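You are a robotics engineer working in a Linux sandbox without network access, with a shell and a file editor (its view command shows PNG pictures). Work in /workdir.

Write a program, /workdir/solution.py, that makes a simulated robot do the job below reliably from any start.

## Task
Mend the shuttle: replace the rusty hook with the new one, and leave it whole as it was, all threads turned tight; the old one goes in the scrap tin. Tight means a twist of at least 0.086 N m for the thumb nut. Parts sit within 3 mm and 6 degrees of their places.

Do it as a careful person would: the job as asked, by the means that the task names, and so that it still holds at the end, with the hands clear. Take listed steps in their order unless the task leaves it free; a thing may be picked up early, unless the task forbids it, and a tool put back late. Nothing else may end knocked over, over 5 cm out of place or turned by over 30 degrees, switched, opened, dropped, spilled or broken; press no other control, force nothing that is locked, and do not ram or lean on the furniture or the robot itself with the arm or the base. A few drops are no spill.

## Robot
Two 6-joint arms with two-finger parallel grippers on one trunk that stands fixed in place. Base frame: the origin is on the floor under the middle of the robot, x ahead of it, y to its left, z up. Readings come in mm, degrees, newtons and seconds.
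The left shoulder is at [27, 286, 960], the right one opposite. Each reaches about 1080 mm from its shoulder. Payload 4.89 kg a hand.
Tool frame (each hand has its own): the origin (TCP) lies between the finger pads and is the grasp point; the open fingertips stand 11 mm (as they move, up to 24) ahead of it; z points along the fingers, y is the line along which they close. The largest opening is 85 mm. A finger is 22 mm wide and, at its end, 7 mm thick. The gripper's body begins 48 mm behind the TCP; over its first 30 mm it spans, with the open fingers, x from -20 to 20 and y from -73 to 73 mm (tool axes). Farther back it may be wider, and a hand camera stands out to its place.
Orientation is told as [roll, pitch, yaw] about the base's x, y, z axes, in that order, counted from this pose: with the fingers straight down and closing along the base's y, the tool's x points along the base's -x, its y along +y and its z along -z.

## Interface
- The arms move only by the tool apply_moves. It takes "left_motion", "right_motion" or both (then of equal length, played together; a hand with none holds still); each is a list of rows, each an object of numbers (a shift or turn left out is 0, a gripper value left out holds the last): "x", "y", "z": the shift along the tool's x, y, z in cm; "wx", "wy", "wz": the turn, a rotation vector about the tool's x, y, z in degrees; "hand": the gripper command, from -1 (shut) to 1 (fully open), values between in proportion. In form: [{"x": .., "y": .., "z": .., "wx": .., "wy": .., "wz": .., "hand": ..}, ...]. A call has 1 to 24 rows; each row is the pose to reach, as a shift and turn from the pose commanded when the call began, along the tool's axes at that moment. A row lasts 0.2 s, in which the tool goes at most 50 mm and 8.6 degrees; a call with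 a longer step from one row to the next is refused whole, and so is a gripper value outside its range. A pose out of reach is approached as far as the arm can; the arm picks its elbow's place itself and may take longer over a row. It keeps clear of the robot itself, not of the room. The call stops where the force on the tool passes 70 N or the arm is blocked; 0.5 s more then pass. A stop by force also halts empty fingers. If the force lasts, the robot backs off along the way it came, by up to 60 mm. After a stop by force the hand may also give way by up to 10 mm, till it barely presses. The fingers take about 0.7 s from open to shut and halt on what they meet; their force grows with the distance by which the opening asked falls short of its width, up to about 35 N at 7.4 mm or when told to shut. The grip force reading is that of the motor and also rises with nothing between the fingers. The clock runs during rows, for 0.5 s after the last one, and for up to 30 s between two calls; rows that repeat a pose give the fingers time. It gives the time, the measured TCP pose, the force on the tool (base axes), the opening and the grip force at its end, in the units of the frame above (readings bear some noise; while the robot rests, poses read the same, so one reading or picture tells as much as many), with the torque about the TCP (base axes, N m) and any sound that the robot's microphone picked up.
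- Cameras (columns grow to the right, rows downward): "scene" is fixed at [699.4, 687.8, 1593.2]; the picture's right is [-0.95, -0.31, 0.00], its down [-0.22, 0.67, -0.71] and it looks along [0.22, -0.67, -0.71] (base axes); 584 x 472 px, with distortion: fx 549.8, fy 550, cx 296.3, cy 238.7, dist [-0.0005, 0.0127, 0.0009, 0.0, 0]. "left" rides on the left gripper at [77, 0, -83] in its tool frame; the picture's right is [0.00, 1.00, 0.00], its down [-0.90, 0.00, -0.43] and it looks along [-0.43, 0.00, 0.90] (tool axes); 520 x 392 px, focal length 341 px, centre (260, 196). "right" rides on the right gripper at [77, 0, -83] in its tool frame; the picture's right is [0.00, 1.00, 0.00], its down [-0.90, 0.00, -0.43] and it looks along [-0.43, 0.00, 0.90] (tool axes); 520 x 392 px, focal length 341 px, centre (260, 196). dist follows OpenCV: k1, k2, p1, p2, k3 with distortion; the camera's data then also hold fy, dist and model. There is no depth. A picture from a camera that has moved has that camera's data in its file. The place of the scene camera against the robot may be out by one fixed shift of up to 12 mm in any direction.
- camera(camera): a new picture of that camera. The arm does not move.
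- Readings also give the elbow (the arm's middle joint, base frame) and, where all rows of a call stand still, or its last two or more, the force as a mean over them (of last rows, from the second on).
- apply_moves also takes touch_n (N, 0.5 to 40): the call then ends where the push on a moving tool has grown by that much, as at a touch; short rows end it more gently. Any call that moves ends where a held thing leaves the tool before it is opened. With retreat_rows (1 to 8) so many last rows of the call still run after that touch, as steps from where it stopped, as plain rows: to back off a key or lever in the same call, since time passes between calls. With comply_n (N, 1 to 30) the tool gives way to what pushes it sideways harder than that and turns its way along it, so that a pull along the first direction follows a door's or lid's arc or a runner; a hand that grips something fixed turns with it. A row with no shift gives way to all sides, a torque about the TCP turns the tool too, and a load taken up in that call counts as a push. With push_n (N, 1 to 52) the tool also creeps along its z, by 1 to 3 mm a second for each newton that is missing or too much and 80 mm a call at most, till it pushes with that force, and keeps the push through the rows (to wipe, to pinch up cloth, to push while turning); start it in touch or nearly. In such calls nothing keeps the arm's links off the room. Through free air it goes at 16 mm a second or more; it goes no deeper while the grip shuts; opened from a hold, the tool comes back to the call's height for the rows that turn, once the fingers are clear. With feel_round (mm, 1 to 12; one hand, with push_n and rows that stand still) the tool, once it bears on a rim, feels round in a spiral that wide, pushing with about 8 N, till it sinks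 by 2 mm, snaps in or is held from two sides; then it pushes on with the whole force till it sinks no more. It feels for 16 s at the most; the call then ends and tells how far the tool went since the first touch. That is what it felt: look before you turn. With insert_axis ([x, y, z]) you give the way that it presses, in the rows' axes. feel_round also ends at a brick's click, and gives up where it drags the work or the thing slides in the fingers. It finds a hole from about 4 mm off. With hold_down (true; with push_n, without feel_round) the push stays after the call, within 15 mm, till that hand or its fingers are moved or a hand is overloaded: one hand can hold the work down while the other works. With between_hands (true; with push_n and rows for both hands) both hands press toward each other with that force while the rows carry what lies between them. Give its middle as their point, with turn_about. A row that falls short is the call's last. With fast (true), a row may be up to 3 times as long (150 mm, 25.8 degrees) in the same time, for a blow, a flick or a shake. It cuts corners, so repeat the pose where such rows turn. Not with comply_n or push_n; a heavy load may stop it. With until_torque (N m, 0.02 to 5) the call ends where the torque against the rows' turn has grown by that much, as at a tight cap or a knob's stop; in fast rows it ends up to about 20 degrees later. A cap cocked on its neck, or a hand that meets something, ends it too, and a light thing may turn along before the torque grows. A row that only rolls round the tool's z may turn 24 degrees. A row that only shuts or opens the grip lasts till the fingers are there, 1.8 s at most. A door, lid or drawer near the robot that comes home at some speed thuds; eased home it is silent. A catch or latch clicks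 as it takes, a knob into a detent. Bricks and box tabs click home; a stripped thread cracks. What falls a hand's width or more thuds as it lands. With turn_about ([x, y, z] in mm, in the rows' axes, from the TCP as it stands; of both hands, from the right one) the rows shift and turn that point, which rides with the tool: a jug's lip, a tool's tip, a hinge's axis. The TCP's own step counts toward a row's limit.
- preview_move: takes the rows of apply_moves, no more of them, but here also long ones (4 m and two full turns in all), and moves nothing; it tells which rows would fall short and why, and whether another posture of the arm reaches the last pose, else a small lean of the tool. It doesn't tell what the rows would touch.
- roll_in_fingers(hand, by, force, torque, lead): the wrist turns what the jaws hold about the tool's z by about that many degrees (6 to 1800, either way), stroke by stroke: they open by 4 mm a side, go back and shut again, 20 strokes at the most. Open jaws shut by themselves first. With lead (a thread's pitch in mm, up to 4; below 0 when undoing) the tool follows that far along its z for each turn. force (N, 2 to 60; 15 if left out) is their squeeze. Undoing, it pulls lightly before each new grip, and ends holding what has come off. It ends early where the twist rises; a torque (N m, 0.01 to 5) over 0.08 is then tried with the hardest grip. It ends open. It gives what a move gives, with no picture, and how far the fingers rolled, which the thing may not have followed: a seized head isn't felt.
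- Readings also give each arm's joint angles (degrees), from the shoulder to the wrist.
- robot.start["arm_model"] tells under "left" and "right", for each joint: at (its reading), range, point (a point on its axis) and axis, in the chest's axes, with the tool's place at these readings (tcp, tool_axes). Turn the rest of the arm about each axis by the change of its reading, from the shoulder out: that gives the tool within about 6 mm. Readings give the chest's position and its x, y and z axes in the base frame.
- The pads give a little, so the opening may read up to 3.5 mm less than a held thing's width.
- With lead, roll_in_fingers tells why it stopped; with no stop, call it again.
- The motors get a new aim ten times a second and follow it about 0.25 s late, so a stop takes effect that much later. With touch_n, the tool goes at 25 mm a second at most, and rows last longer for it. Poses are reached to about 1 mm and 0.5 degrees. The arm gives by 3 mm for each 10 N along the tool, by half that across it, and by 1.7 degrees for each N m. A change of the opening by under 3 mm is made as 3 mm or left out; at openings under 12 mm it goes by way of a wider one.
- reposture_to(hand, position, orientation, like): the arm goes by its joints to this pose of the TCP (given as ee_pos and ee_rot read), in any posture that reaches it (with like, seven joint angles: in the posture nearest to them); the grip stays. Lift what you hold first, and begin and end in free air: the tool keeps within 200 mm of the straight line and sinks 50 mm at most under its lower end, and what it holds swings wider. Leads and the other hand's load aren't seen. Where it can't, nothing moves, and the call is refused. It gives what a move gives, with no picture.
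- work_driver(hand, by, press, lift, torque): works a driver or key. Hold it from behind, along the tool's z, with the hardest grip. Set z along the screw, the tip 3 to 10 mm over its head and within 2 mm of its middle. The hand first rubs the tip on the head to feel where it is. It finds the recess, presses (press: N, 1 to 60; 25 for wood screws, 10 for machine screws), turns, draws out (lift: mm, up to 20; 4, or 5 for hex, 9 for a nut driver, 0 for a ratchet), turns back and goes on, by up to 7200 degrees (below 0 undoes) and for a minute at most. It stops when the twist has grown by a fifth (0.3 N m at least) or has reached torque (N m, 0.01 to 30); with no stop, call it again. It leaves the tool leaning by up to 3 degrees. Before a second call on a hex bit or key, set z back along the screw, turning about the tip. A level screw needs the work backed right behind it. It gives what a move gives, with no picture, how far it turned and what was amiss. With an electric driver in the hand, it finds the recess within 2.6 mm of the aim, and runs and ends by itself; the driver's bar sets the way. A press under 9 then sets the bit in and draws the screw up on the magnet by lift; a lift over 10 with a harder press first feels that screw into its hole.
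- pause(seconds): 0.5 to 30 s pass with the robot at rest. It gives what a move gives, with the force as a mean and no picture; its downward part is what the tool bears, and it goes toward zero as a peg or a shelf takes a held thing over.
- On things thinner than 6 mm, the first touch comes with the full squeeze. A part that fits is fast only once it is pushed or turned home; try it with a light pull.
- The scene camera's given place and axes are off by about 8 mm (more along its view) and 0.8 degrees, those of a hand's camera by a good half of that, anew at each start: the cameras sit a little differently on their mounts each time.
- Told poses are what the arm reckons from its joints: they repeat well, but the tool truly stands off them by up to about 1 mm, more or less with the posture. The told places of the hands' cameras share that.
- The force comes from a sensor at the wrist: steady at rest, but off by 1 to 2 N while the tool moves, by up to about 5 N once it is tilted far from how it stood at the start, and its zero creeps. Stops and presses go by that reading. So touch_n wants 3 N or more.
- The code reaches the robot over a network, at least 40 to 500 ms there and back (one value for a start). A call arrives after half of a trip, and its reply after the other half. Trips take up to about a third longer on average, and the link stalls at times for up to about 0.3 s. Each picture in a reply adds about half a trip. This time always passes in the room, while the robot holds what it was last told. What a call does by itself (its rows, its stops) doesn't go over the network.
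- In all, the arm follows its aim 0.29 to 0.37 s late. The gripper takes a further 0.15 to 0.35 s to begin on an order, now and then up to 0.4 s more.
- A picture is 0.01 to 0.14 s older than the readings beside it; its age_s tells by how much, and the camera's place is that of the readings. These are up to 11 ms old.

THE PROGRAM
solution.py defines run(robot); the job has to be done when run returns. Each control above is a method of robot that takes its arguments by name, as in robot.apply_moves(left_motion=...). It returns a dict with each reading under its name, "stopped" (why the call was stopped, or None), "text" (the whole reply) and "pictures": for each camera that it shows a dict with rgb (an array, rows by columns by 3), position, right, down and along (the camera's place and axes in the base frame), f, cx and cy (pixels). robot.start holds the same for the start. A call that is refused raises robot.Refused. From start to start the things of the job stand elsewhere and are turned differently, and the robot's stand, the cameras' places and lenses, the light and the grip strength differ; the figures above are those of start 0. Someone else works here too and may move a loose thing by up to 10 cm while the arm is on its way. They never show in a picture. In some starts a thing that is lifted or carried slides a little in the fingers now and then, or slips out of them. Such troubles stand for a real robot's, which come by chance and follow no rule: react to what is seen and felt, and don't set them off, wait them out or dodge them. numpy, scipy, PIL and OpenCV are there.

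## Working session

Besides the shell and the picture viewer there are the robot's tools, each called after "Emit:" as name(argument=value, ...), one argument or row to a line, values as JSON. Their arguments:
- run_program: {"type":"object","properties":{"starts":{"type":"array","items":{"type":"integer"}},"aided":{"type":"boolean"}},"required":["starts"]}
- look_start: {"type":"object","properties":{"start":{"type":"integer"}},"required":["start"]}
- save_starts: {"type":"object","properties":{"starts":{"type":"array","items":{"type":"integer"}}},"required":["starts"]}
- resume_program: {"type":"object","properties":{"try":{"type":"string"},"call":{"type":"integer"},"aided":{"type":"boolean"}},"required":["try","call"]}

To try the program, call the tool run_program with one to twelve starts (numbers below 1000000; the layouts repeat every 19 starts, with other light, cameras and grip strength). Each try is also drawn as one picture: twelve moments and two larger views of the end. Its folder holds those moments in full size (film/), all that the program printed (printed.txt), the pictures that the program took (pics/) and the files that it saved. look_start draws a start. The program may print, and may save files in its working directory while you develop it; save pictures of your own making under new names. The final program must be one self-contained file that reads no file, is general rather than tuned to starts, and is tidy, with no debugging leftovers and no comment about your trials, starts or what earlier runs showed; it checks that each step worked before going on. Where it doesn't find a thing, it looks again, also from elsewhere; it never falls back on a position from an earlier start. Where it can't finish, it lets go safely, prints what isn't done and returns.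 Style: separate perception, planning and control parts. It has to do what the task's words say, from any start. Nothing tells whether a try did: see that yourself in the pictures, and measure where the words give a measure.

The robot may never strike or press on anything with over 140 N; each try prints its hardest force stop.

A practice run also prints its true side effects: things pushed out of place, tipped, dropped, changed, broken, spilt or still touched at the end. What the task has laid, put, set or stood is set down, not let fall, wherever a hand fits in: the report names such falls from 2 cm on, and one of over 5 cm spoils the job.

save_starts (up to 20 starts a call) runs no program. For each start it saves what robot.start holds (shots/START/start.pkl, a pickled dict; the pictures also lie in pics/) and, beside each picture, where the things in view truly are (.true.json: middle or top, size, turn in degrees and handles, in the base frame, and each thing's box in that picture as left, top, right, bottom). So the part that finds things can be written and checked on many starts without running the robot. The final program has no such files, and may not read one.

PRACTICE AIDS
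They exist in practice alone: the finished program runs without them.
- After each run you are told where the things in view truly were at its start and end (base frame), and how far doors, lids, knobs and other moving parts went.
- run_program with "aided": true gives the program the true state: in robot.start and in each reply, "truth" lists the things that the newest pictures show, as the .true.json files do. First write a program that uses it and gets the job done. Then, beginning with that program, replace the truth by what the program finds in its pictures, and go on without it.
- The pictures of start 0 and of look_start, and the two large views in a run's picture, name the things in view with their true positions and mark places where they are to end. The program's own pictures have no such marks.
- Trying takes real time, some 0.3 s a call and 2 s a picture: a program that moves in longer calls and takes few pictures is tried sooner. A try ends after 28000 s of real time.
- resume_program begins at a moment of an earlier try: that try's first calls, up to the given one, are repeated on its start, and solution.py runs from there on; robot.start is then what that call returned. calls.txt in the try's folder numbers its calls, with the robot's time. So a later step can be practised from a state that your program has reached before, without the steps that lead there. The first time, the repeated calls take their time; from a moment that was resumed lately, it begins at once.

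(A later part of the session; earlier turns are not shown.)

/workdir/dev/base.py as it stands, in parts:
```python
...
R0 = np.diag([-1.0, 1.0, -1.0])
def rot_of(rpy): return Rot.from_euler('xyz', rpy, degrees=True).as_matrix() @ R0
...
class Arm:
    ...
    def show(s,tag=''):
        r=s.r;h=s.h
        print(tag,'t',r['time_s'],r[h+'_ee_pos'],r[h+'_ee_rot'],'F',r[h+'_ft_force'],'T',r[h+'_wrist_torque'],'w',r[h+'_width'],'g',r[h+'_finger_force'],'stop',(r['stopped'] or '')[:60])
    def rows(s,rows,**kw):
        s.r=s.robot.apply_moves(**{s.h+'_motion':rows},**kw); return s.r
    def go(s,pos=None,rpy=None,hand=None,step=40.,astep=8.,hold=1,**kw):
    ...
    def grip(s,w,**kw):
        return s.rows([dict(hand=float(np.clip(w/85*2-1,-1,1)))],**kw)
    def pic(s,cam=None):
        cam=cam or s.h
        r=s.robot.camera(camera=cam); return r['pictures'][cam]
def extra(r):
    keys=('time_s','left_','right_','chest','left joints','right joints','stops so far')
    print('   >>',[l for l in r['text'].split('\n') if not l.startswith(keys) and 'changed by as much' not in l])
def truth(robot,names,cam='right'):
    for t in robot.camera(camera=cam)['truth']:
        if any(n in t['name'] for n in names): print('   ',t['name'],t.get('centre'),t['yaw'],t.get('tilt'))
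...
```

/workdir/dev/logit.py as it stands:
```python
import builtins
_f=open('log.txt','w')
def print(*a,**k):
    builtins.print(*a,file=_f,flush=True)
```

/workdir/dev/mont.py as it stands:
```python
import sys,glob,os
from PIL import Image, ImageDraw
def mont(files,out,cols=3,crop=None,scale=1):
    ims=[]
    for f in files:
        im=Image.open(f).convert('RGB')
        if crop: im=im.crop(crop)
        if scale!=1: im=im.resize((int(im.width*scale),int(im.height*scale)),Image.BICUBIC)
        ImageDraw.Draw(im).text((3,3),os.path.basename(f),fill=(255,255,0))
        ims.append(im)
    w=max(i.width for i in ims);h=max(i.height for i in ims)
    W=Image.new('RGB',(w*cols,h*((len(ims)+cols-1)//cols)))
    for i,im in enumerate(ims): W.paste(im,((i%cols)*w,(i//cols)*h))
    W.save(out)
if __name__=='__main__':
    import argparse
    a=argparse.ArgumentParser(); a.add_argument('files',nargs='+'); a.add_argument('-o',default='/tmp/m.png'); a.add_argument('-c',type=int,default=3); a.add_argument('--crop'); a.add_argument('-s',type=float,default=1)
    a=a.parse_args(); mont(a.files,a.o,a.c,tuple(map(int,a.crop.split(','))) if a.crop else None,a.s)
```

```bash
cd /workdir; cat dev/logit.py dev/base.py > solution.py; cat >> solution.py <<'EOF'
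def run(robot):
    R=Arm(robot,'right'); L=Arm(robot,'left')
    O=[0,0,90]
    def feel(push=8,wide=3):
        R.rows([{}]*2,push_n=push,feel_round=wide); R.show('feel'); extra(R.r)
    for k in range(5):
        R.grip(27); R.rows([{'wz':-20.*i,'z':0} for i in range(1,15)]); R.grip(0); R.show('regrip')
        R.rows([{'wz':20.*i,'z':0.08*20*i/360} for i in range(1,15)],until_torque=0.05); R.show('fwd'); extra(R.r)
    truth(robot,['nut'])
    for k in range(4):
        R.r=robot.roll_in_fingers(hand='right',by=1800,force=20,lead=0.8,torque=0.14); R.show('roll'); extra(R.r); truth(robot,['nut'])
        if R.r['stopped']: break
    R.go([845.7,-88,930]); R.go(rpy=[0,0,0]); R.go(rpy=O)
    R.go([699,-200,930],O,hand=32/85*2-1); R.go([699,-200,790],O); R.go([699.4,-200,766],O,step=10); R.grip(0); R.show('bobbin')
    R.go([700,-200,930],O); R.go([845.7,-50,930],O); R.go([845.7,-48,890],O); R.pic()
    feel(); truth(robot,['bobbin'])
    R.grip(34); R.go([845.7,-50,930],O)
    R.go([699,-249,930],O,hand=38/85*2-1); R.go([699,-249,790],O); R.go([699.4,-249.4,769],O,step=10); R.grip(0); R.show('case')
    R.go([700,-249,930],O); R.go([845.7,-50,930],O); R.go([845.7,-48,893],O); R.pic()
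    feel(); truth(robot,['bobbin'])
    for f in (10,15,20,25):
        R.rows([{}]*6,push_n=f); R.show('push %d'%f); extra(R.r)
    truth(robot,['bobbin'])
    R.grip(38); extra(R.r); R.go([845.7,-50,930],O); truth(robot,['bobbin'])
    R.go([690,-351,930],O,hand=0.75); R.go([690,-351,810],O); R.go([690,-351,779],O,step=10); R.grip(0); R.show('cover')
    R.go([690,-351,950],O); R.go([845.7,-50,950],O); R.go([845.7,-50,900],O)
    R.go([845.7,-50,864],O,step=2,touch_n=4); R.show('cover down'); extra(R.r); truth(robot,['cover'])
    for f in (10,20,30):
        R.rows([{}]*6,push_n=f); R.show('push %d'%f); extra(R.r)
    R.grip(74); extra(R.r); R.go([845.7,-50,950],O); truth(robot,['cover'])
EOF
```

```text
(no output)
```

Emit:
resume_program(
  try="009_start0",
  call=363,
  aided=true,
)

```text
start 0: the program ran to its end; ended at 1188 s after 71 calls; force stops 0; side effects: none; picture: runs/010_start0/film.png
truly, at the start (base frame, mm): new hook middle [948.0, 235.0, 747.0], turned -19.0 degrees; shuttle cover middle [845.0, -50.0, 850.0], turned -90.0 degrees; scrap tin top [802.0, 89.0, 744.0], turned 25.0 degrees; cream sewing machine middle [914.0, -190.0, 807.0], turned -90.0 degrees
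truly, at the end (base frame, mm): shuttle cover middle [846.0, -50.0, 850.0], turned -90.0 degrees; rusty hook middle [802.0, 89.0, 751.0], turned -90.0 degrees; scrap tin top [802.0, 89.0, 744.0], turned 25.0 degrees; cream sewing machine middle [915.0, -190.0, 807.0], turned -90.0 degrees; scrap tin middle [802.0, 89.0, 751.0], turned 25.0 degrees
```

```bash
cd /workdir/runs/010_start0; cat log.txt | grep -v '>> \[\]'; tail -1 calls.txt
```

```text
regrip t 1009.6 [846.2, -88.4, 874.9] [0.3, -0.1, 170.1] F [-0.9, -2.4, 0.2] T [-0.01, -0.1, 0.0] w 17.1 g 34.6 stop 
fwd t 1013.6 [846.1, -88.6, 874.2] [0.2, 0.0, -109.8] F [-0.2, -3.2, -0.2] T [-0.01, -0.12, 0.04] w 16.8 g 36.0 stop 
regrip t 1019.8 [845.9, -88.4, 874.4] [0.1, -0.2, 170.2] F [-0.5, -2.2, 0.1] T [0.04, -0.04, 0.0] w 17.7 g 35.3 stop 
fwd t 1024.5 [845.9, -88.6, 874.1] [0.1, -0.1, -109.9] F [0.4, -2.8, -0.2] T [0.02, -0.08, 0.01] w 16.8 g 34.3 stop 
regrip t 1030.7 [845.7, -88.1, 873.7] [0.3, -0.1, 170.0] F [-1.1, -1.1, -0.4] T [-0.02, -0.12, 0.01] w 17.7 g 34.7 stop 
fwd t 1034.7 [845.8, -88.6, 873.1] [0.1, -0.1, -109.9] F [-1.0, -2.8, -0.4] T [0.02, -0.21, 0.02] w 16.8 g 34.9 stop 
regrip t 1041.1 [845.6, -88.2, 873.2] [0.2, 0.0, 170.1] F [-0.5, -1.4, -0.1] T [-0.01, -0.05, -0.02] w 17.7 g 35.1 stop 
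fwd t 1045.8 [846.1, -88.6, 872.7] [0.0, 0.2, -109.7] F [0.2, -0.4, -0.3] T [0.04, -0.09, 0.01] w 16.8 g 34.7 stop 
regrip t 1052.2 [846.0, -88.5, 872.6] [-0.2, 0.0, 170.2] F [-1.0, -3.0, 0.1] T [0.07, -0.11, 0.0] w 17.7 g 34.9 stop 
fwd t 1055.8 [845.9, -88.7, 872.0] [0.1, -0.2, -109.8] F [-0.4, -3.0, -0.2] T [0.02, -0.08, 0.01] w 16.8 g 35.1 stop 
    thumb nut [846.0, -12.0, 853.0] -113.0 0
    thumb nut [846.0, -88.0, 854.0] 91.0 0
roll t 1104.0 [846.1, -88.7, 871.2] [0.0, 0.1, -88.6] F [-0.7, -0.5, -0.2] T [0.04, -0.06, 0.0] w 25.5 g 0.0 stop the twist at the wrist rose to the torque asked for
   >> ['fingers rolled: 524.0', 'strokes: 5', 'stopped: the twist at the wrist rose to the torque asked for']
    thumb nut [846.0, -12.0, 853.0] -113.0 0
    thumb nut [846.0, -88.0, 853.0] -112.0 0
bobbin t 1118.8 [699.7, -199.8, 766.4] [-0.2, 0.3, 89.9] F [-0.7, -0.6, 0.2] T [0.09, -0.09, 0.02] w 20.4 g 34.8 stop 
feel t 1128.4 [845.8, -49.9, 875.3] [-0.3, 0.4, 89.8] F [-0.7, -0.6, 0.9] T [0.09, -0.11, 0.03] w 20.4 g 35.0 stop stopped in row 2 (right hand): it sank and bears again, or i
   >> ['the right tool went since the first touch: [-0.1, -1.1, -11.6]', 'stopped in row 2 (right hand): it sank and bears again, or is held from two sides; the commanded pose is now the measured one']
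    wound bobbin [846.0, -50.0, 855.0] -89.0 0
    bobbin case [699.0, -249.0, 748.0] -91.0 0
case t 1138.3 [699.7, -249.6, 769.1] [-0.1, 0.2, 90.3] F [-0.9, -0.3, -0.2] T [0.05, -0.11, 0.0] w 24.9 g 35.2 stop 
feel t 1148.3 [846.0, -50.1, 879.9] [-0.6, -0.2, 90.2] F [0.1, -0.8, 1.6] T [0.1, -0.06, 0.01] w 24.9 g 35.1 stop stopped in row 2 (right hand): it sank and bears again, or i
   >> ['the right tool went since the first touch: [-0.4, -0.9, -9.1]', 'stopped in row 2 (right hand): it sank and bears again, or is held from two sides; the commanded pose is now the measured one']
    wound bobbin [846.0, -50.0, 855.0] -91.0 0
    bobbin case [846.0, -50.0, 859.0] -93.0 7
push 10 t 1150.3 [846.1, -50.2, 878.7] [-0.7, -0.3, 90.2] F [-1.8, -1.2, 9.5] T [0.13, -0.02, 0.01] w 24.9 g 34.7 stop 
push 15 t 1152.3 [846.3, -50.4, 878.0] [-0.8, -0.3, 90.2] F [-2.4, -1.7, 14.1] T [0.12, 0.01, -0.01] w 24.9 g 34.6 stop 
push 20 t 1154.2 [845.9, -50.3, 875.0] [-0.8, -0.3, 90.2] F [-3.3, -1.5, 17.3] T [0.04, 0.06, 0.03] w 24.9 g 34.5 stop 
   >> ['heard: snap']
push 25 t 1156.2 [845.7, -50.0, 871.0] [-0.6, -0.2, 90.2] F [-4.1, -2.1, 24.6] T [0.03, 0.2, 0.01] w 24.3 g 35.3 stop 
    wound bobbin [846.0, -50.0, 855.0] -91.0 0
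    bobbin case [846.0, -50.0, 857.0] -96.0 0
    wound bobbin [846.0, -50.0, 855.0] -91.0 0
    bobbin case [846.0, -50.0, 857.0] -96.0 0
cover t 1168.1 [689.9, -351.1, 779.4] [0.0, 0.1, 90.0] F [-0.8, -0.2, 0.1] T [0.05, -0.08, 0.0] w 57.9 g 33.9 stop 
cover down t 1178.1 [845.8, -50.3, 870.7] [0.1, -0.3, 90.0] F [-0.8, -0.7, 0.5] T [0.07, -0.14, 0.02] w 57.9 g 35.0 stop stopped in row 17 (right hand): the force on the tool change
    shuttle cover [846.0, -50.0, 851.0] -90.0 0
push 10 t 1180.1 [846.0, -50.2, 870.5] [0.0, -0.2, 90.0] F [-1.8, -1.1, 10.6] T [-0.02, -0.01, 0.0] w 57.9 g 34.0 stop 
push 20 t 1182.1 [846.3, -50.1, 870.2] [-0.1, -0.3, 90.0] F [-3.9, -2.4, 20.8] T [0.04, 0.1, 0.01] w 57.9 g 34.0 stop 
push 30 t 1184.0 [846.0, -50.7, 869.1] [-0.1, -0.3, 90.0] F [-6.1, -3.0, 29.2] T [0.01, 0.12, -0.04] w 57.9 g 34.3 stop 
   >> ['heard: snap']
    shuttle cover [846.0, -50.0, 850.0] -90.0 0
434 1187.8 s camera
```

```bash
cd /workdir; grep -n roll runs/010_start0/calls.txt | tail -2; cat dev/logit.py dev/base.py > solution.py; cat >> solution.py <<'EOF'
def run(robot):
    R=Arm(robot,'right')
    R.grip(0)
    def rd(tag):
        r=R.r=robot.pause(seconds=0.6)
        t=[t for t in robot.camera(camera='right')['truth'] if 'nut' in t['name'] and t['centre'][1]<-50][0]
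        print(tag,r['right_ee_rot'][2],r['right_wrist_torque'][2],r['right_width'],t['yaw'],t['centre'][2])
    rd('start')
    for k in range(8):
        R.rows([{'wz':1.5}]); rd('fw'); extra(R.r)
    for k in range(10):
        r=R.rows([{'wz':2.5},{'wz':5}]); extra(r); rd('fw5')
EOF
```

```text
344:344 972.3 s roll_in_fingers
385:385 1104.0 s roll_in_fingers
```

Emit:
resume_program(
  try="010_start0",
  call=386,
  aided=true,
)

```text
start 0: the program ran to its end; ended at 1148 s after 57 calls; force stops 0; side effects: race ring is still touched; race nut1 is still touched; picture: runs/011_start0/film.png
truly, at the start (base frame, mm): new hook middle [948.0, 235.0, 747.0], turned -19.0 degrees; shuttle cover middle [845.0, -50.0, 850.0], turned -90.0 degrees; scrap tin top [802.0, 89.0, 744.0], turned 25.0 degrees; cream sewing machine middle [914.0, -190.0, 807.0], turned -90.0 degrees
truly, at the end (base frame, mm): new hook middle [846.0, -50.0, 841.0], turned -90.0 degrees; race ring middle [845.0, -50.0, 843.0], turned -90.0 degrees; wound bobbin middle [699.0, -200.0, 746.0], turned -89.0 degrees; thumb nut middle [846.0, -12.0, 853.0], turned -113.0 degrees; thumb nut middle [846.0, -88.0, 853.0], turned -127.0 degrees; bobbin case middle [699.0, -249.0, 748.0], turned -91.0 degrees; shuttle cover middle [690.0, -351.0, 760.0], turned -90.0 degrees; rusty hook middle [802.0, 89.0, 751.0], turned -90.0 degrees; scrap tin top [802.0, 89.0, 744.0], turned 25.0 degrees; cream sewing machine middle [915.0, -190.0, 807.0], turned -90.0 degrees; scrap tin middle [802.0, 89.0, 751.0], turned 25.0 degrees
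```

```bash
cd /workdir/runs/011_start0; cat log.txt | grep -v '>> \[\]'; tail -1 calls.txt
```

```text
start -88.6 0.0 16.8 -112.0 853.0
fw -90.0 0.06 16.5 -112.0 853.0
fw -91.4 0.08 16.8 -113.0 853.0
fw -92.8 0.08 16.8 -114.0 853.0
fw -94.2 0.1 16.8 -115.0 853.0
fw -95.9 0.09 16.8 -116.0 853.0
fw -97.2 0.12 16.8 -117.0 853.0
fw -98.7 0.16 16.8 -119.0 853.0
fw -100.3 0.11 16.8 -120.0 853.0
fw5 -105.2 0.17 16.8 -124.0 853.0
fw5 -110.1 0.21 17.1 -126.0 853.0
fw5 -115.1 0.15 17.7 -127.0 853.0
fw5 -120.1 0.11 18.0 -127.0 853.0
fw5 -125.4 0.05 18.0 -127.0 853.0
fw5 -130.3 0.01 18.0 -127.0 853.0
fw5 -135.5 -0.01 17.7 -127.0 853.0
fw5 -140.6 0.0 17.7 -127.0 853.0
fw5 -145.7 -0.16 16.8 -127.0 853.0
fw5 -150.3 0.09 16.8 -127.0 853.0
443 1148.3 s camera
```

```bash
cd /workdir; cat > dev/kin.py <<'EOF'
from base import *
def stretch(hand,P,R):
    sg=1 if hand=='left' else -1
    B=np.array([60,420*sg,960.]); z=R[:,2]
    W=np.array(P)-242*z-B
    rho=np.hypot(*W[:2]); az=np.arctan2(W[1],W[0])+sg*np.arcsin(134/rho)
    u=np.array([np.cos(az),np.sin(az),0]); n=sg*np.array([u[1],-u[0],0])
    a=np.cross(n,z); a/=np.linalg.norm(a)
    if a@u<0 and abs(z[2])>0.3: a=-a
    return np.linalg.norm(W-134*n-100*a)
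if __name__=='__main__':
    for P,r in [([969.6,195.7,968.6],[-0.2,-10.8,0.1]),([927.7,117.4,977.8],[-0.4,-7.6,0.2]),([876.2,18.0,942.6],[0,-3.6,0.2]),([941.7,227.3,919.9],[-0.3,-0.5,-1.2]),([947.4,235.4,900.1],[0,0,0]),([1081.4,137.3,1000.0],[-0.3,-49.6,0.2]),([536.2,163.3,1115.8],[0,0,0])]:
        print(stretch('left',P,rot_of(r)))
    print(np.linalg.norm([469.6-60,310.8-420,397.8]))
    for P in ([845,-50,930],[845,-50,1000],[845,-12,930],[845,50,930],[875,-50,890],[802,89,930]): print(P,stretch('right',P,R0))
EOF
cd dev; python3 kin.py; cd ..; cat dev/logit.py dev/base.py > solution.py; cat >> solution.py <<'EOF'
def run(robot):
    R=Arm(robot,'right'); L=Arm(robot,'left')
    R.go([600,-150,1000],[0,0,0]); L.r=R.r
    L.go([500,300,1150],[0,0,0]); L.go([560,280,1140],[0,0,-90]); 
    L.go([600,200,1150],[0,-55,-90]); L.show(); R.r=L.r
    for yaw in (0,90):
        for w in (85,60,36):
            R.go([600,-150,1000],[0,0,yaw],hand=w/85*2-1,hold=3); R.show(); R.pic('left'); 
    for k in range(8):
        r=robot.pause(seconds=2); print(r['right_wrist_torque'],r['right_ft_force'])
    for k in range(8):
        r=robot.camera(camera='right'); print(r['right_wrist_torque'],r['right_ft_force'],r['pictures']['right']['position'],r['right_ee_pos'],r['time_s'])
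    print(robot.preview_move(right_motion=[{'x':-30.},{'x':-60.}])['text'])
    print(dir(robot))
EOF
```

```text
816.702981694576
816.4379175706092
816.0502765100024
815.3328767083481
816.9901225082806
816.8147935130521
581.4855901980154
581.3274808573908
[845, -50, 930] 786.5297238997857
[845, -50, 1000] 808.2134659716288
[845, -12, 930] 802.9813027504873
[845, 50, 930] 832.5245276249334
[875, -50, 890] 803.591517997002
[802, 89, 930] 817.7280634582658
```

Emit:
run_program(
  starts=[0],
)

```text
start 0: the program crashed; ended at 41 s after 25 calls; force stops 0; side effects: none; picture: runs/012_start0/film.png
truly, at the start (base frame, mm): new hook middle [948.0, 235.0, 747.0], turned -19.0 degrees; shuttle cover middle [845.0, -50.0, 850.0], turned -90.0 degrees; scrap tin top [802.0, 89.0, 744.0], turned 25.0 degrees; cream sewing machine middle [914.0, -190.0, 807.0], turned -90.0 degrees
truly, at the end (base frame, mm): new hook middle [948.0, 235.0, 747.0], turned -19.0 degrees; shuttle cover middle [845.0, -50.0, 850.0], turned -90.0 degrees; scrap tin top [802.0, 89.0, 744.0], turned 25.0 degrees; cream sewing machine middle [914.0, -190.0, 807.0], turned -90.0 degrees; scrap tin middle [802.0, 89.0, 751.0], turned 25.0 degrees
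Traceback (most recent call last):
  File "solution.py", line 75, in run
    r=robot.camera(camera='right'); print(r['right_wrist_torque'],r['right_ft_force'],r['pictures']['right']['position'],r['right_ee_pos'],r['time_s'])
                                          ~^^^^^^^^^^^^^^^^^^^^^^
KeyError: 'right_wrist_torque'
```

```bash
cd /workdir/runs/012_start0; cat log.txt | cut -c1-400; python3 ../../dev/mont.py $(ls pics/*left.png | tail -n +2) -c 3
```

```text
 t 8.8 [600.9, 200.2, 1150.0] [0.7, -54.9, -90.5] F [-2.4, 1.1, 0.8] T [0.03, -0.25, 0.23] w 85.2 g 0.0 stop 
 t 10.3 [600.0, -150.7, 999.8] [0.0, 0.0, -0.1] F [0.2, 0.1, -0.1] T [-0.02, 0.02, 0.01] w 85.2 g 0.0 stop 
 t 11.9 [599.8, -149.9, 999.8] [0.0, 0.0, -0.1] F [-0.1, 0.6, -0.1] T [-0.11, 0.0, -0.02] w 60.3 g 0.0 stop 
 t 13.5 [600.6, -149.5, 1000.5] [0.0, 0.0, 0.4] F [-0.1, -0.1, -0.1] T [-0.03, -0.01, -0.02] w 36.3 g 0.1 stop 
 t 17.4 [600.1, -149.7, 1000.4] [0.1, 0.0, 89.7] F [0.1, 0.0, 0.0] T [-0.02, 0.03, -0.02] w 85.2 g 0.0 stop 
 t 19.0 [600.1, -149.7, 999.5] [0.1, 0.0, 90.2] F [-0.1, 0.2, 0.2] T [-0.05, -0.02, 0.0] w 60.3 g 0.1 stop 
 t 20.6 [599.5, -150.8, 1000.2] [0.1, 0.0, 90.2] F [0.0, 0.7, 0.3] T [-0.14, -0.02, -0.01] w 36.3 g 0.0 stop 
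[-0.11, -0.01, -0.01] [0.0, 0.5, 0.3]
[-0.07, -0.02, 0.0] [0.0, 0.3, 0.4]
[-0.1, -0.01, -0.01] [0.0, 0.4, 0.2]
[-0.08, -0.01, -0.01] [0.0, 0.3, 0.2]
[-0.12, -0.04, -0.02] [-0.1, 0.6, 0.2]
[-0.1, -0.04, -0.01] [-0.1, 0.5, 0.4]
[-0.09, -0.06, -0.01] [-0.4, 0.5, 0.3]
[-0.09, -0.02, -0.01] [-0.1, 0.4, 0.4]
```

View /tmp/m.png

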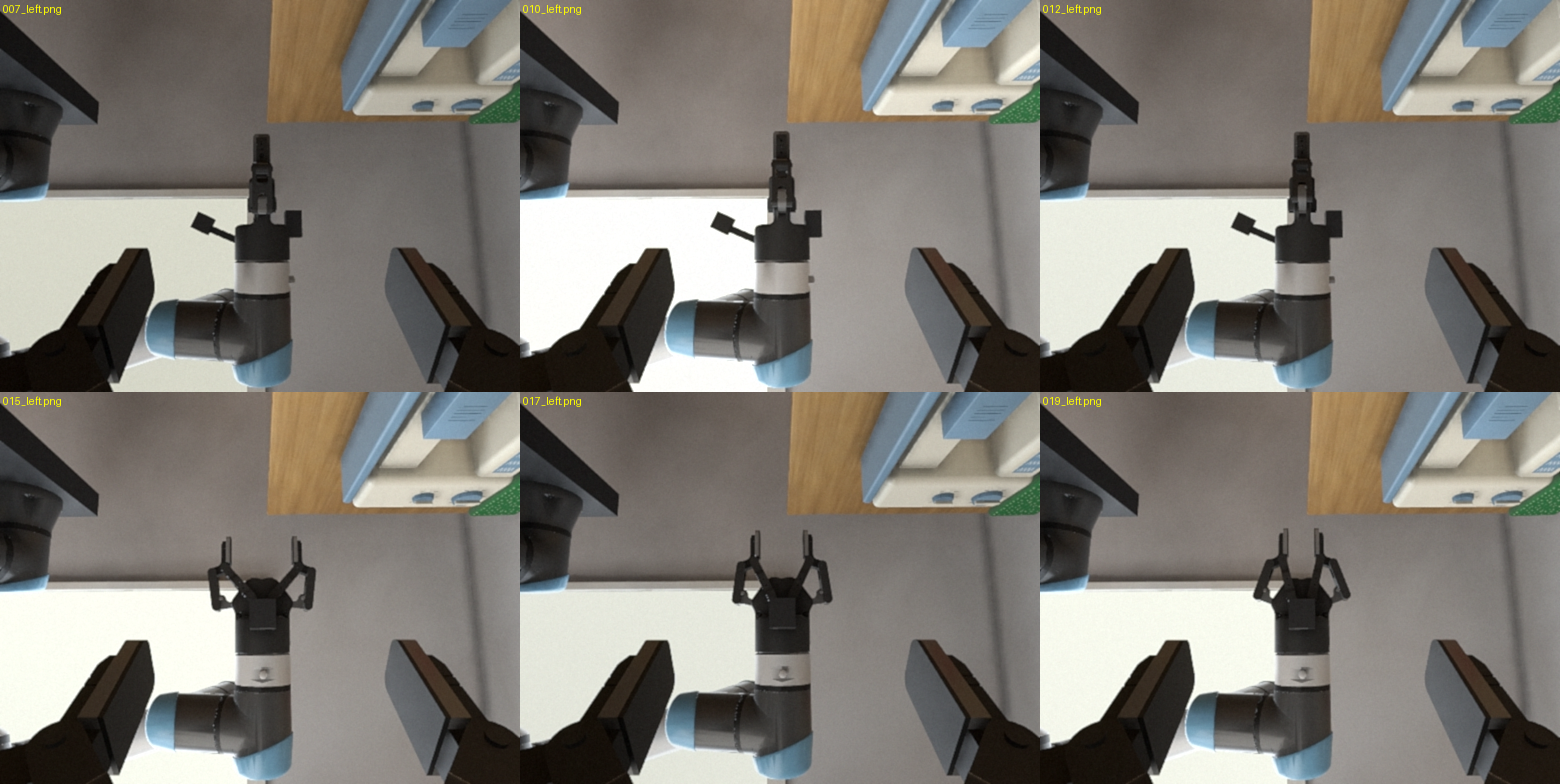

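```bash
cd /workdir/runs; python3 ../dev/mont.py 004_start0/pics/068_right.png $(for s in 1 2 3 4; do ls 008_start$s/pics/*right.png | tail -1; done) $(ls 008_start3/pics/*left.png | tail -1) -c 3 --crop 180,230,340,392 -s 3.5; python3 ../dev/mont.py ../shots/*/pics/000_left.png -c 5 -s 0.6 -o /tmp/m1.png
```

```text
(no output)
```

View /tmp/m.png

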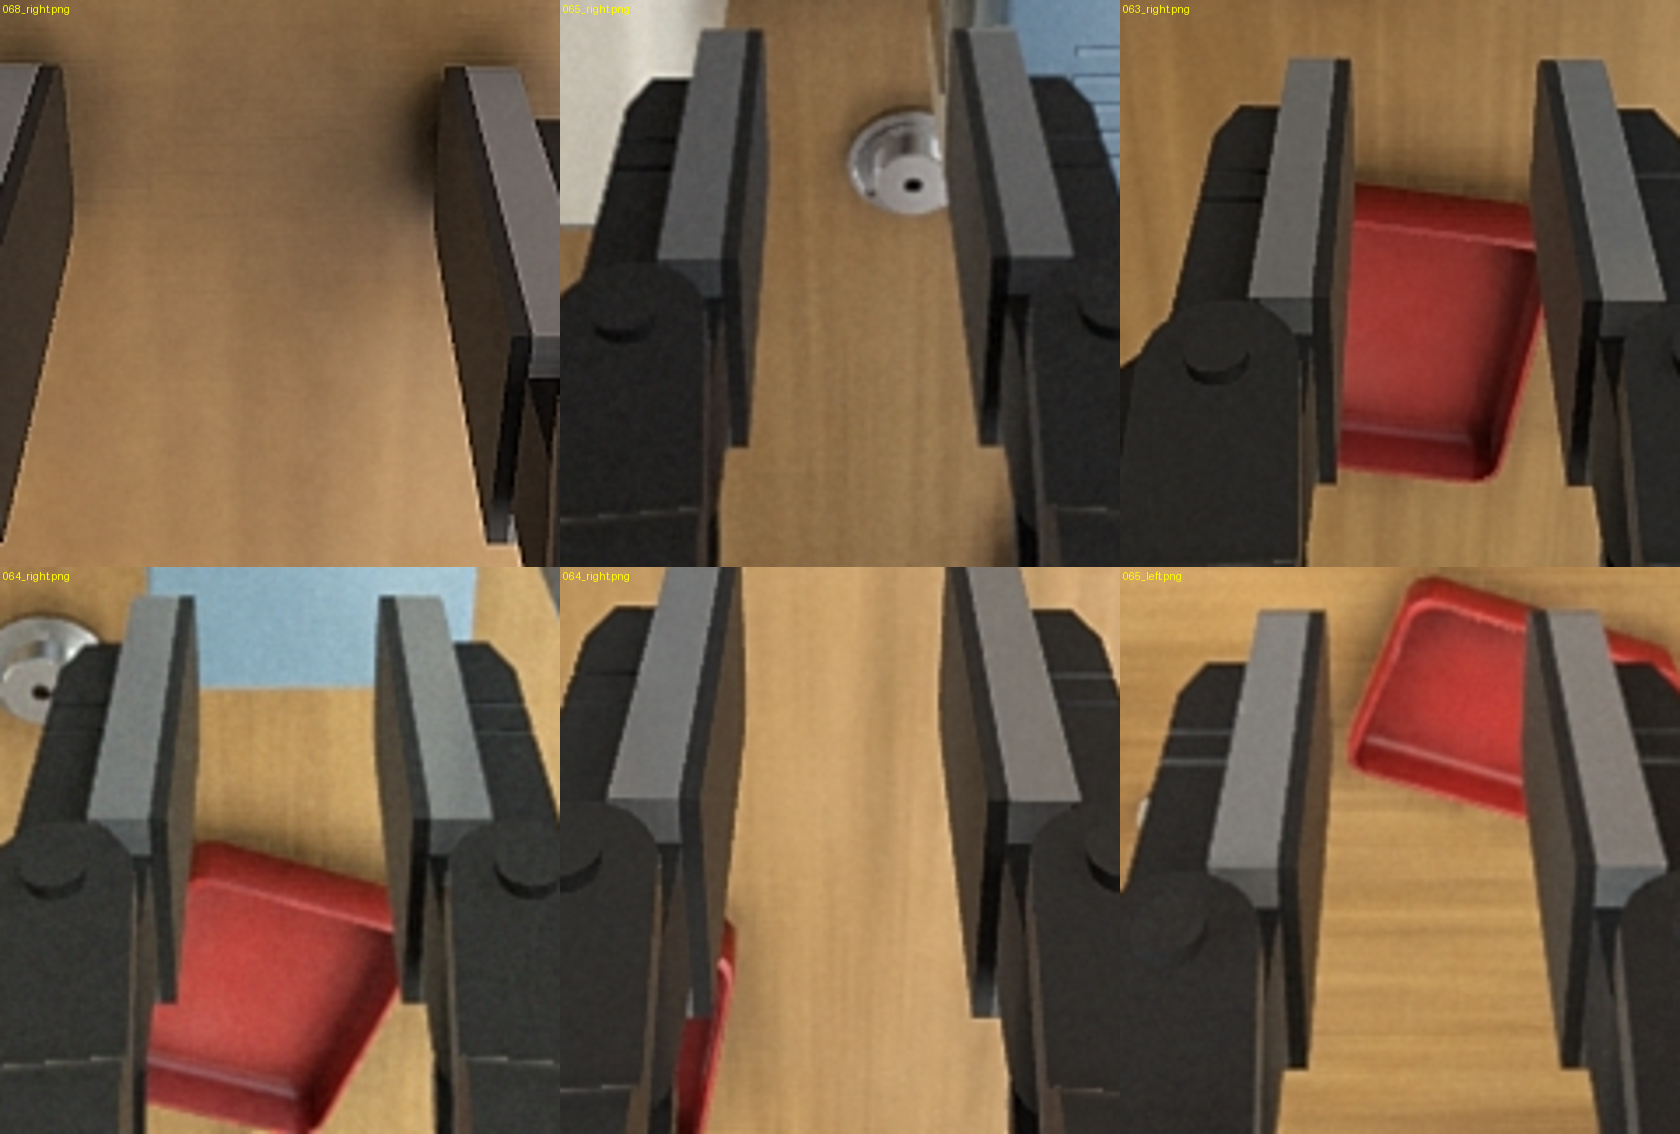

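View /tmp/m1.png

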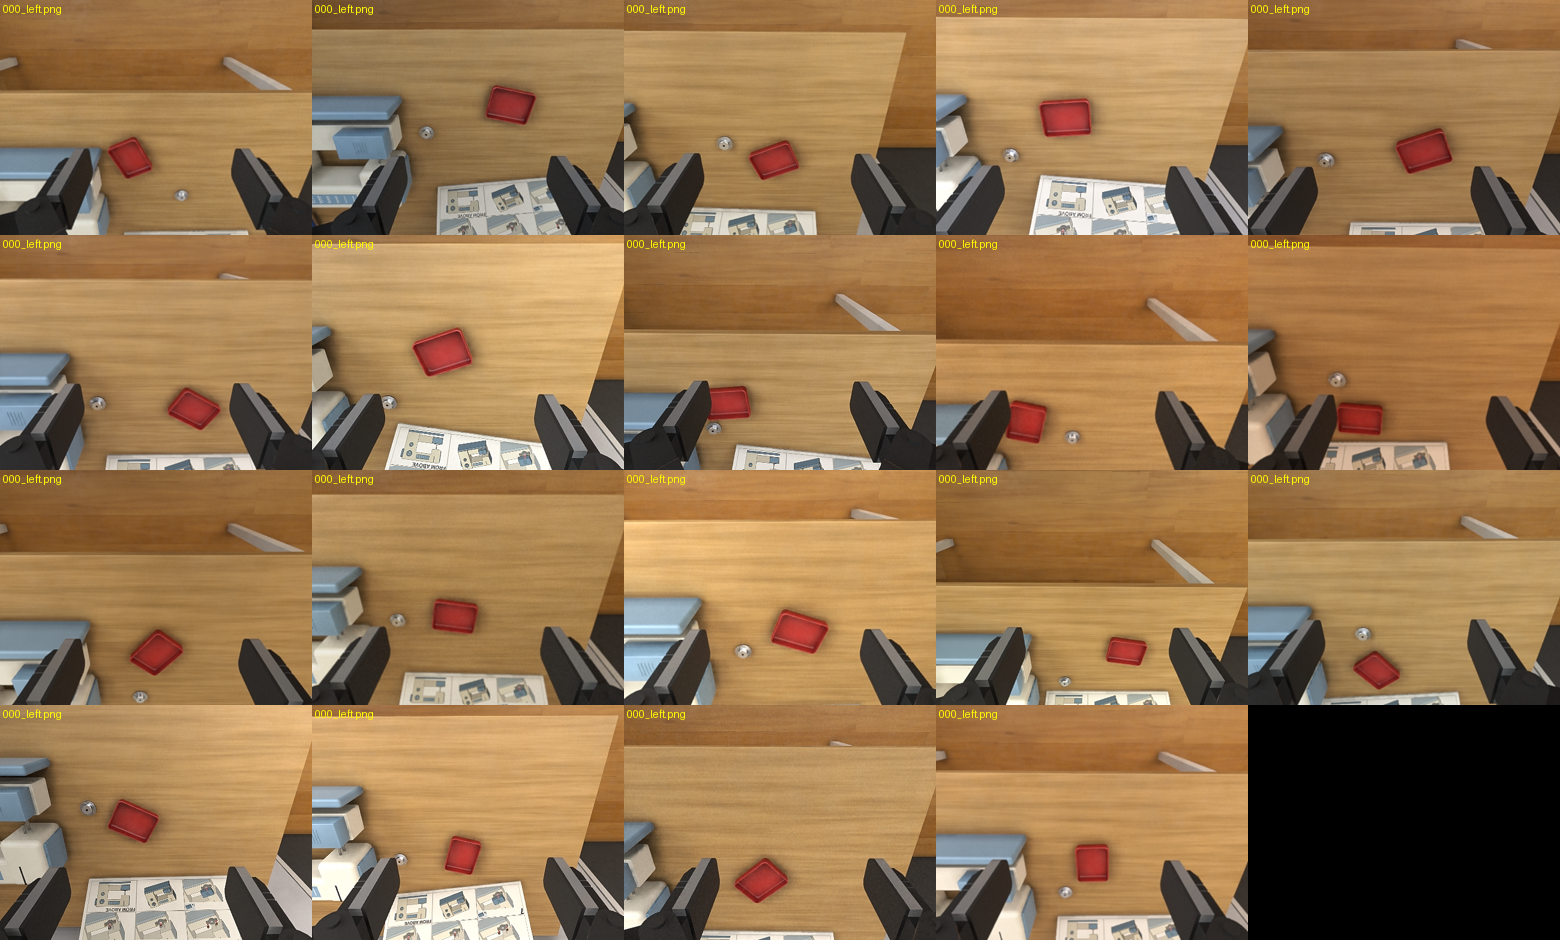

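```bash
cd /workdir; cat > dev/vis0.py <<'EOF'
import numpy as np, cv2, json
from scipy.spatial.transform import Rotation as Rot
from scipy.optimize import least_squares
from PIL import Image
_a=np.arctan2(0.4305,0.9026)
MOUNT_P=np.array([77.,0,-83])
MOUNT_R=np.array([[0,1,0],[-np.cos(_a),0,-np.sin(_a)],[-np.sin(_a),0,np.cos(_a)]]).T
def load(path):
    p=json.load(open(path[:-4]+'.json')); p['rgb']=np.array(Image.open(path).convert('RGB')); return p
def tip(w): return np.interp(w,[0,12,25,38,50,58,70,85.2],[23.7,23.9,23.6,22.6,20.9,19.2,16,11])
class View:
    def __init__(s,p,off=np.zeros(6)):
        s.rgb=p['rgb']; s.f=p['f']; s.c=np.array([p['cx'],p['cy']])
        told=Rot.from_matrix(np.array([p['right'],p['down'],p['along']],float).T).as_matrix()
        s.tool_R=told@MOUNT_R.T; s.tool_p=np.array(p['position'])-s.tool_R@MOUNT_P
        s.img=cv2.GaussianBlur(s.rgb.astype(np.float32),(0,0),0.7)
        s.gx=cv2.Sobel(s.img,-1,1,0)/8; s.gy=cv2.Sobel(s.img,-1,0,1)/8
        s.set(off)
    def set(s,off):
        s.cam_p=MOUNT_P+off[:3]; s.cam_R=Rot.from_rotvec(off[3:],degrees=True).as_matrix()@MOUNT_R
        s.p=s.tool_p+s.tool_R@s.cam_p; s.R=s.tool_R@s.cam_R
    def project(s,X):
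        d=(X-s.p)@s.R
        return s.c+s.f*d[...,:2]/d[...,2:]-PIX
    def from_tool(s,X): return s.tool_p+X@s.tool_R.T
    def on_plane(s,uv,z):
        uv=np.asarray(uv,float)+PIX
        d=np.concatenate([(uv-s.c)/s.f,np.ones(uv.shape[:-1]+(1,))],-1)@s.R.T
        return s.p+d*((z-s.p[2])/d[...,2:])
PIX=0.5
def sample(img,uv):
    uv=np.asarray(uv,np.float32); sh=uv.shape[:-1]; f=uv.reshape(-1,2)
    n=len(f); pad=(-n)%1024
    f=np.concatenate([f,np.zeros((pad,2),np.float32)]).reshape(-1,1024,2)
    o=cv2.remap(img,f,None,cv2.INTER_LINEAR,borderMode=cv2.BORDER_REPLICATE)
    return o.reshape((-1,)+img.shape[2:])[:n].reshape(sh+img.shape[2:])
def line(a,b,n,m=0.12):
    a=np.array(a,float);b=np.array(b,float); t=np.linspace(m,1-m,n)[:,None]
    P=a+(b-a)*t; return np.stack([P,P+0.1*(b-a)/np.linalg.norm(b-a)],1)
def circle(r,z,n,c=(0,0),a0=0,a1=360):
    a=np.radians(np.linspace(a0,a1,n,endpoint=False))[:,None]+np.array([0,0.005])
    return np.stack([c[0]+r*np.cos(a),c[1]+r*np.sin(a),z+0*a],-1)
def normals(uv):
    t=uv[...,1,:]-uv[...,0,:]; t/=np.linalg.norm(t,axis=-1,keepdims=True)+1e-9
    return uv[...,0,:],np.stack([t[...,1],-t[...,0]],-1)
def edges(view,uv,reach):
    p,n=normals(uv)
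    t=np.arange(-reach,reach+0.01,0.25)
    q=p[:,None]+n[:,None]*t[None,:,None]
    g=np.linalg.norm(sample(view.gx,q)*n[:,None,:1]+sample(view.gy,q)*n[:,None,1:],axis=-1)
    peak=np.zeros(g.shape,bool); peak[:,1:-1]=(g[:,1:-1]>=g[:,:-2])&(g[:,1:-1]>g[:,2:])
    k=np.argmax(np.sqrt(g)*peak*np.exp(-0.5*(t/(0.7*reach))**2),1); i=np.arange(len(p))
    st=g[i,k]*peak[i,k]
    w=np.clip(g-0.6*st[:,None],0,None)*(np.abs(t[None]-t[k][:,None])<1.6)
    d=(w*t).sum(1)/(w.sum(1)+1e-9)
    h,wd=view.rgb.shape[:2]
    ins=(p[:,0]>2)&(p[:,0]<wd-3)&(p[:,1]>2)&(p[:,1]<h-3)
    return p+n*d[:,None],n,st*ins
def fit(views,model,x0,sigma,reaches=(4,2.5,1.5,1.5),prior=None):
    x=np.array(x0,float); prior=x.copy() if prior is None else prior
    for reach in reaches:
        found=[edges(v,uv,reach) for v,uv in zip(views,model(x))]
        q,n,st=(np.concatenate(a) for a in zip(*found)); w=np.clip(st/10,0,1)
        def miss(x): return ((np.concatenate(model(x))[:,0]-q)*n).sum(1)
        for _ in range(4):
            r=miss(x); J=np.stack([(miss(x+e*1e-3)-r)/1e-3 for e in np.eye(len(x))],1)
            W=w/(1+(r/(0.3*reach))**2)/0.5**2
            x-=np.linalg.solve(J.T@(J*W[:,None])+np.diag(1/sigma**2),J.T@(W*r)+(x-prior)/sigma**2)
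    return x,miss(x),st
def overlay(view,uv,scale=4,box=None):
    im=view.rgb if box is None else view.rgb[box[1]:box[3],box[0]:box[2]]
    im=cv2.resize(im,None,fx=scale,fy=scale,interpolation=cv2.INTER_CUBIC)
    for p in uv.reshape(-1,2):
        p=(p-(box[:2] if box else 0)+0.5)*scale-0.5
        cv2.circle(im,(int(p[0]*16),int(p[1]*16)),16,(0,255,0),-1,cv2.LINE_AA,4)
    return im
EOF
cat > dev/t1.py <<'EOF'
from vis0 import *
import glob
def fingers(w,d=(11,7,1.7,37.5,0,0)):
    hx,th,pad,ln,dz,dy=d; t=tip(w)+dz; out=[]
    for s in (-1,1):
        y=s*(w/2+dy); yo=y+s*th; yp=y+s*pad
        out+=[line((hx,y,t),(hx,yo,t),8),line((hx,y,t),(-hx,y,t),8),line((-hx,y,t),(-hx,y,t-ln),14),
              line((hx,yo,t),(hx,yo,t-ln),10),line((hx,yp,t),(hx,yp,t-ln),10),line((hx,yp,t-ln),(hx,yo,t-ln),8,0.2)]
    return np.concatenate(out)
if __name__=='__main__':
    fs=sorted(glob.glob('../runs/004_start0/pics/*right.png'))[1:8]
    ws=[84.9,69.9,57.9,50.1,38.1,24.9,12.0]
    views=[View(load(f)) for f in fs]
    def score(off):
        s=0
        for v,w in zip(views,ws):
            v.set(off); p,n=normals(v.project(v.from_tool(fingers(w))))
            s+=np.minimum(np.linalg.norm(sample(v.gx,p)*n[:,:1]+sample(v.gy,p)*n[:,1:],axis=-1),20).mean()
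        return s
    import itertools
    best=max((np.array([a,b,c,0,0,0.]) for a,b,c in itertools.product(range(-6,7,2),range(-6,7),range(-6,7,2))),key=score); print(best)
    def model(x):
        o=[]
        for i,(v,w) in enumerate(zip(views,ws)):
            v.set(x[:6]); d=x[6:12].copy(); d[4]+=x[12+i]; o.append(v.project(v.from_tool(fingers(w,d))))
        return o
    x,r,st=fit(views,model,np.r_[best,11,7,1.7,37.5,0,0,np.zeros(7)],np.r_[[4]*3,[0.5]*3,0.3,1,1,1,0.01,0.3,[0.4]*7],reaches=(5,4,3,2,1.5,1.5))
    print(x.round(2),np.median(abs(r)))
    uv=model(x)
    Image.fromarray(np.vstack([overlay(views[i],uv[i][:,0],3,(50,230,470,392)) for i in (0,5)])).save('/tmp/m.png')
EOF
cd dev; python3 t1.py
```

```text
[0. 3. 6. 0. 0. 0.]
[-9.900e-01  2.200e+00  5.150e+00 -2.000e-02  5.600e-01 -3.500e-01
  1.096e+01  6.630e+00  1.580e+00  3.711e+01  0.000e+00  4.000e-02
 -2.300e-01  5.000e-02 -1.000e-02 -1.000e-01 -3.000e-02  1.000e-01
  2.300e-01] 0.12553686158843985
```

View /tmp/m.png

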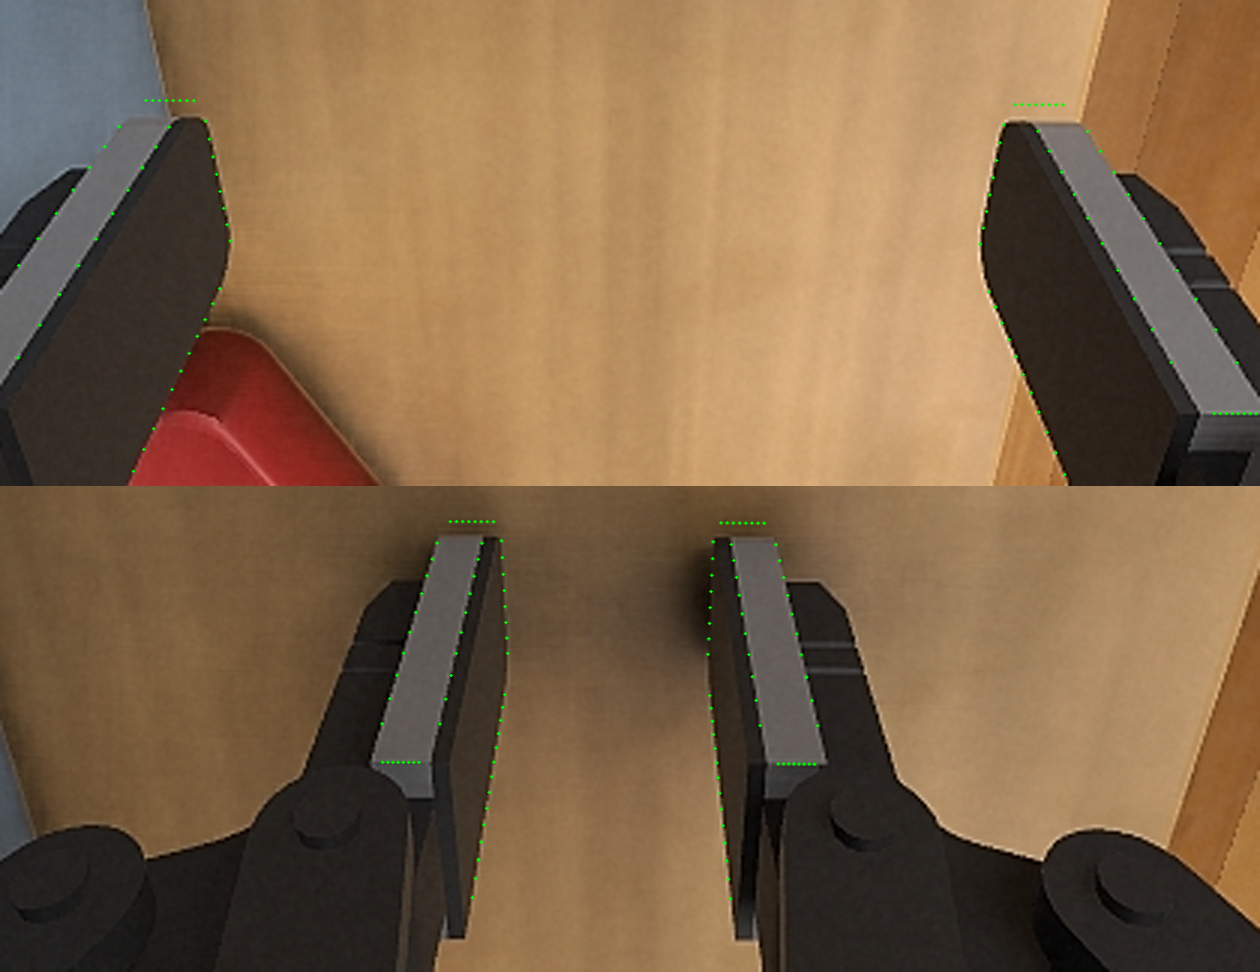

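```bash
cd /workdir/dev; cat > t2.py <<'EOF'
from vis0 import *
import glob
np.set_printoptions(suppress=True,precision=2,linewidth=150)
fs=['../runs/003_start0/pics/%03d_right.png'%i for i in (31,33,36,38,40,43)]
views=[View(load(f)) for f in fs]
def shuttle(d):
    rn,zn,rc,zc,sep=d
    return np.concatenate([circle(rn,zn,24,(0,sep)),circle(rn,zn,24,(0,-sep)),circle(rc,zc,30),circle(25,847,12,a0=-60,a1=60),circle(25,847,12,a0=120,a1=240)])
def model(x):
    o=[]
    for i,v in enumerate(views):
        v.set(x[:6]); o.append(v.project(shuttle(x[9:14])+x[6:9]+x[14+3*i:17+3*i]))
    return o
x,r,st=fit(views,model,np.r_[-1,2.2,5.1,0,0.5,-0.35,845,-50,0,8.7,859,12,864,38,np.zeros(18)],np.r_[[4]*3,[0.5]*3,2,2,0.5,1,0.3,1,0.3,0.1,[0.15]*18],reaches=(5,4,3,2,1.5,1.5))
print(x[:6],x[6:9],x[9:14],x[14:].reshape(-1,3),np.median(abs(r)))
uv=model(x)
Image.fromarray(np.vstack([np.hstack([overlay(views[i],uv[i][:,0],2,(110,80,410,370)) for i in k]) for k in ((1,2,3),(4,5,0))])).save('/tmp/m.png')
import re
for f in sorted(glob.glob('../runs/003_start0/pics/*right.json')):
    v=View(load(f[:-5]+'.png')); print(f[-14:],v.tool_p,Rot.from_matrix(v.tool_R@np.diag([-1,1,-1])).as_euler('xyz',degrees=True))
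EOF
python3 t2.py
```

```text
[-1.09  2.22  4.68  0.02  0.64 -0.53] [844.84 -50.8   -0.12] [  8.93 858.04  12.44 862.91  38.03] [[ 0.05 -0.22 -0.04]
 [-0.05  0.16  0.07]
 [ 0.03  0.01 -0.11]
 [ 0.04 -0.01  0.04]
 [-0.04  0.03  0.09]
 [-0.03  0.02 -0.05]] 0.1444320208692866
000_right.json [ 582.75 -199.48 1054.06] [ 0.06  0.03 -0.19]
002_right.json [799.36 -50.25 999.87] [ 0.05  0.02 -0.16]
004_right.json [844.97 -50.56 929.48] [ 0.05  0.02 -0.17]
007_right.json [844.76 -50.36 930.23] [ 0.1  -0.09 90.07]
011_right.json [845.05 -49.46 900.42] [-0.36 -0.24 90.05]
014_right.json [844.71 -50.17 868.03] [ 0.12 -0.09 89.56]
016_right.json [844.75 -50.3  868.5 ] [ 0.03 -0.07 89.56]
020_right.json [844.23 -50.2  939.29] [ 0.06 -0.07 90.06]
024_right.json [ 690.33 -350.48  799.71] [ 0.07 -0.08 90.05]
029_right.json [ 688.88 -349.57  949.52] [-0.13 -0.09 89.86]
031_right.json [844.79 -49.81 948.89] [-0.08 -0.06 89.87]
033_right.json [844.44 -50.88 890.11] [-0.11 -0.08 89.87]
036_right.json [844.25 -50.29 890.34] [-0.18 -0.1   0.35]
038_right.json [874.9  -50.81 889.61] [ 0.3   0.07 -0.11]
040_right.json [844.62 -50.63 889.83] [ -0.03 -29.9   -0.05]
043_right.json [844.38 -49.61 890.54] [  0.14   0.27 -90.32]
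045_right.json [844.36 -50.47 889.75] [ 0.01 -0.04  0.24]
```

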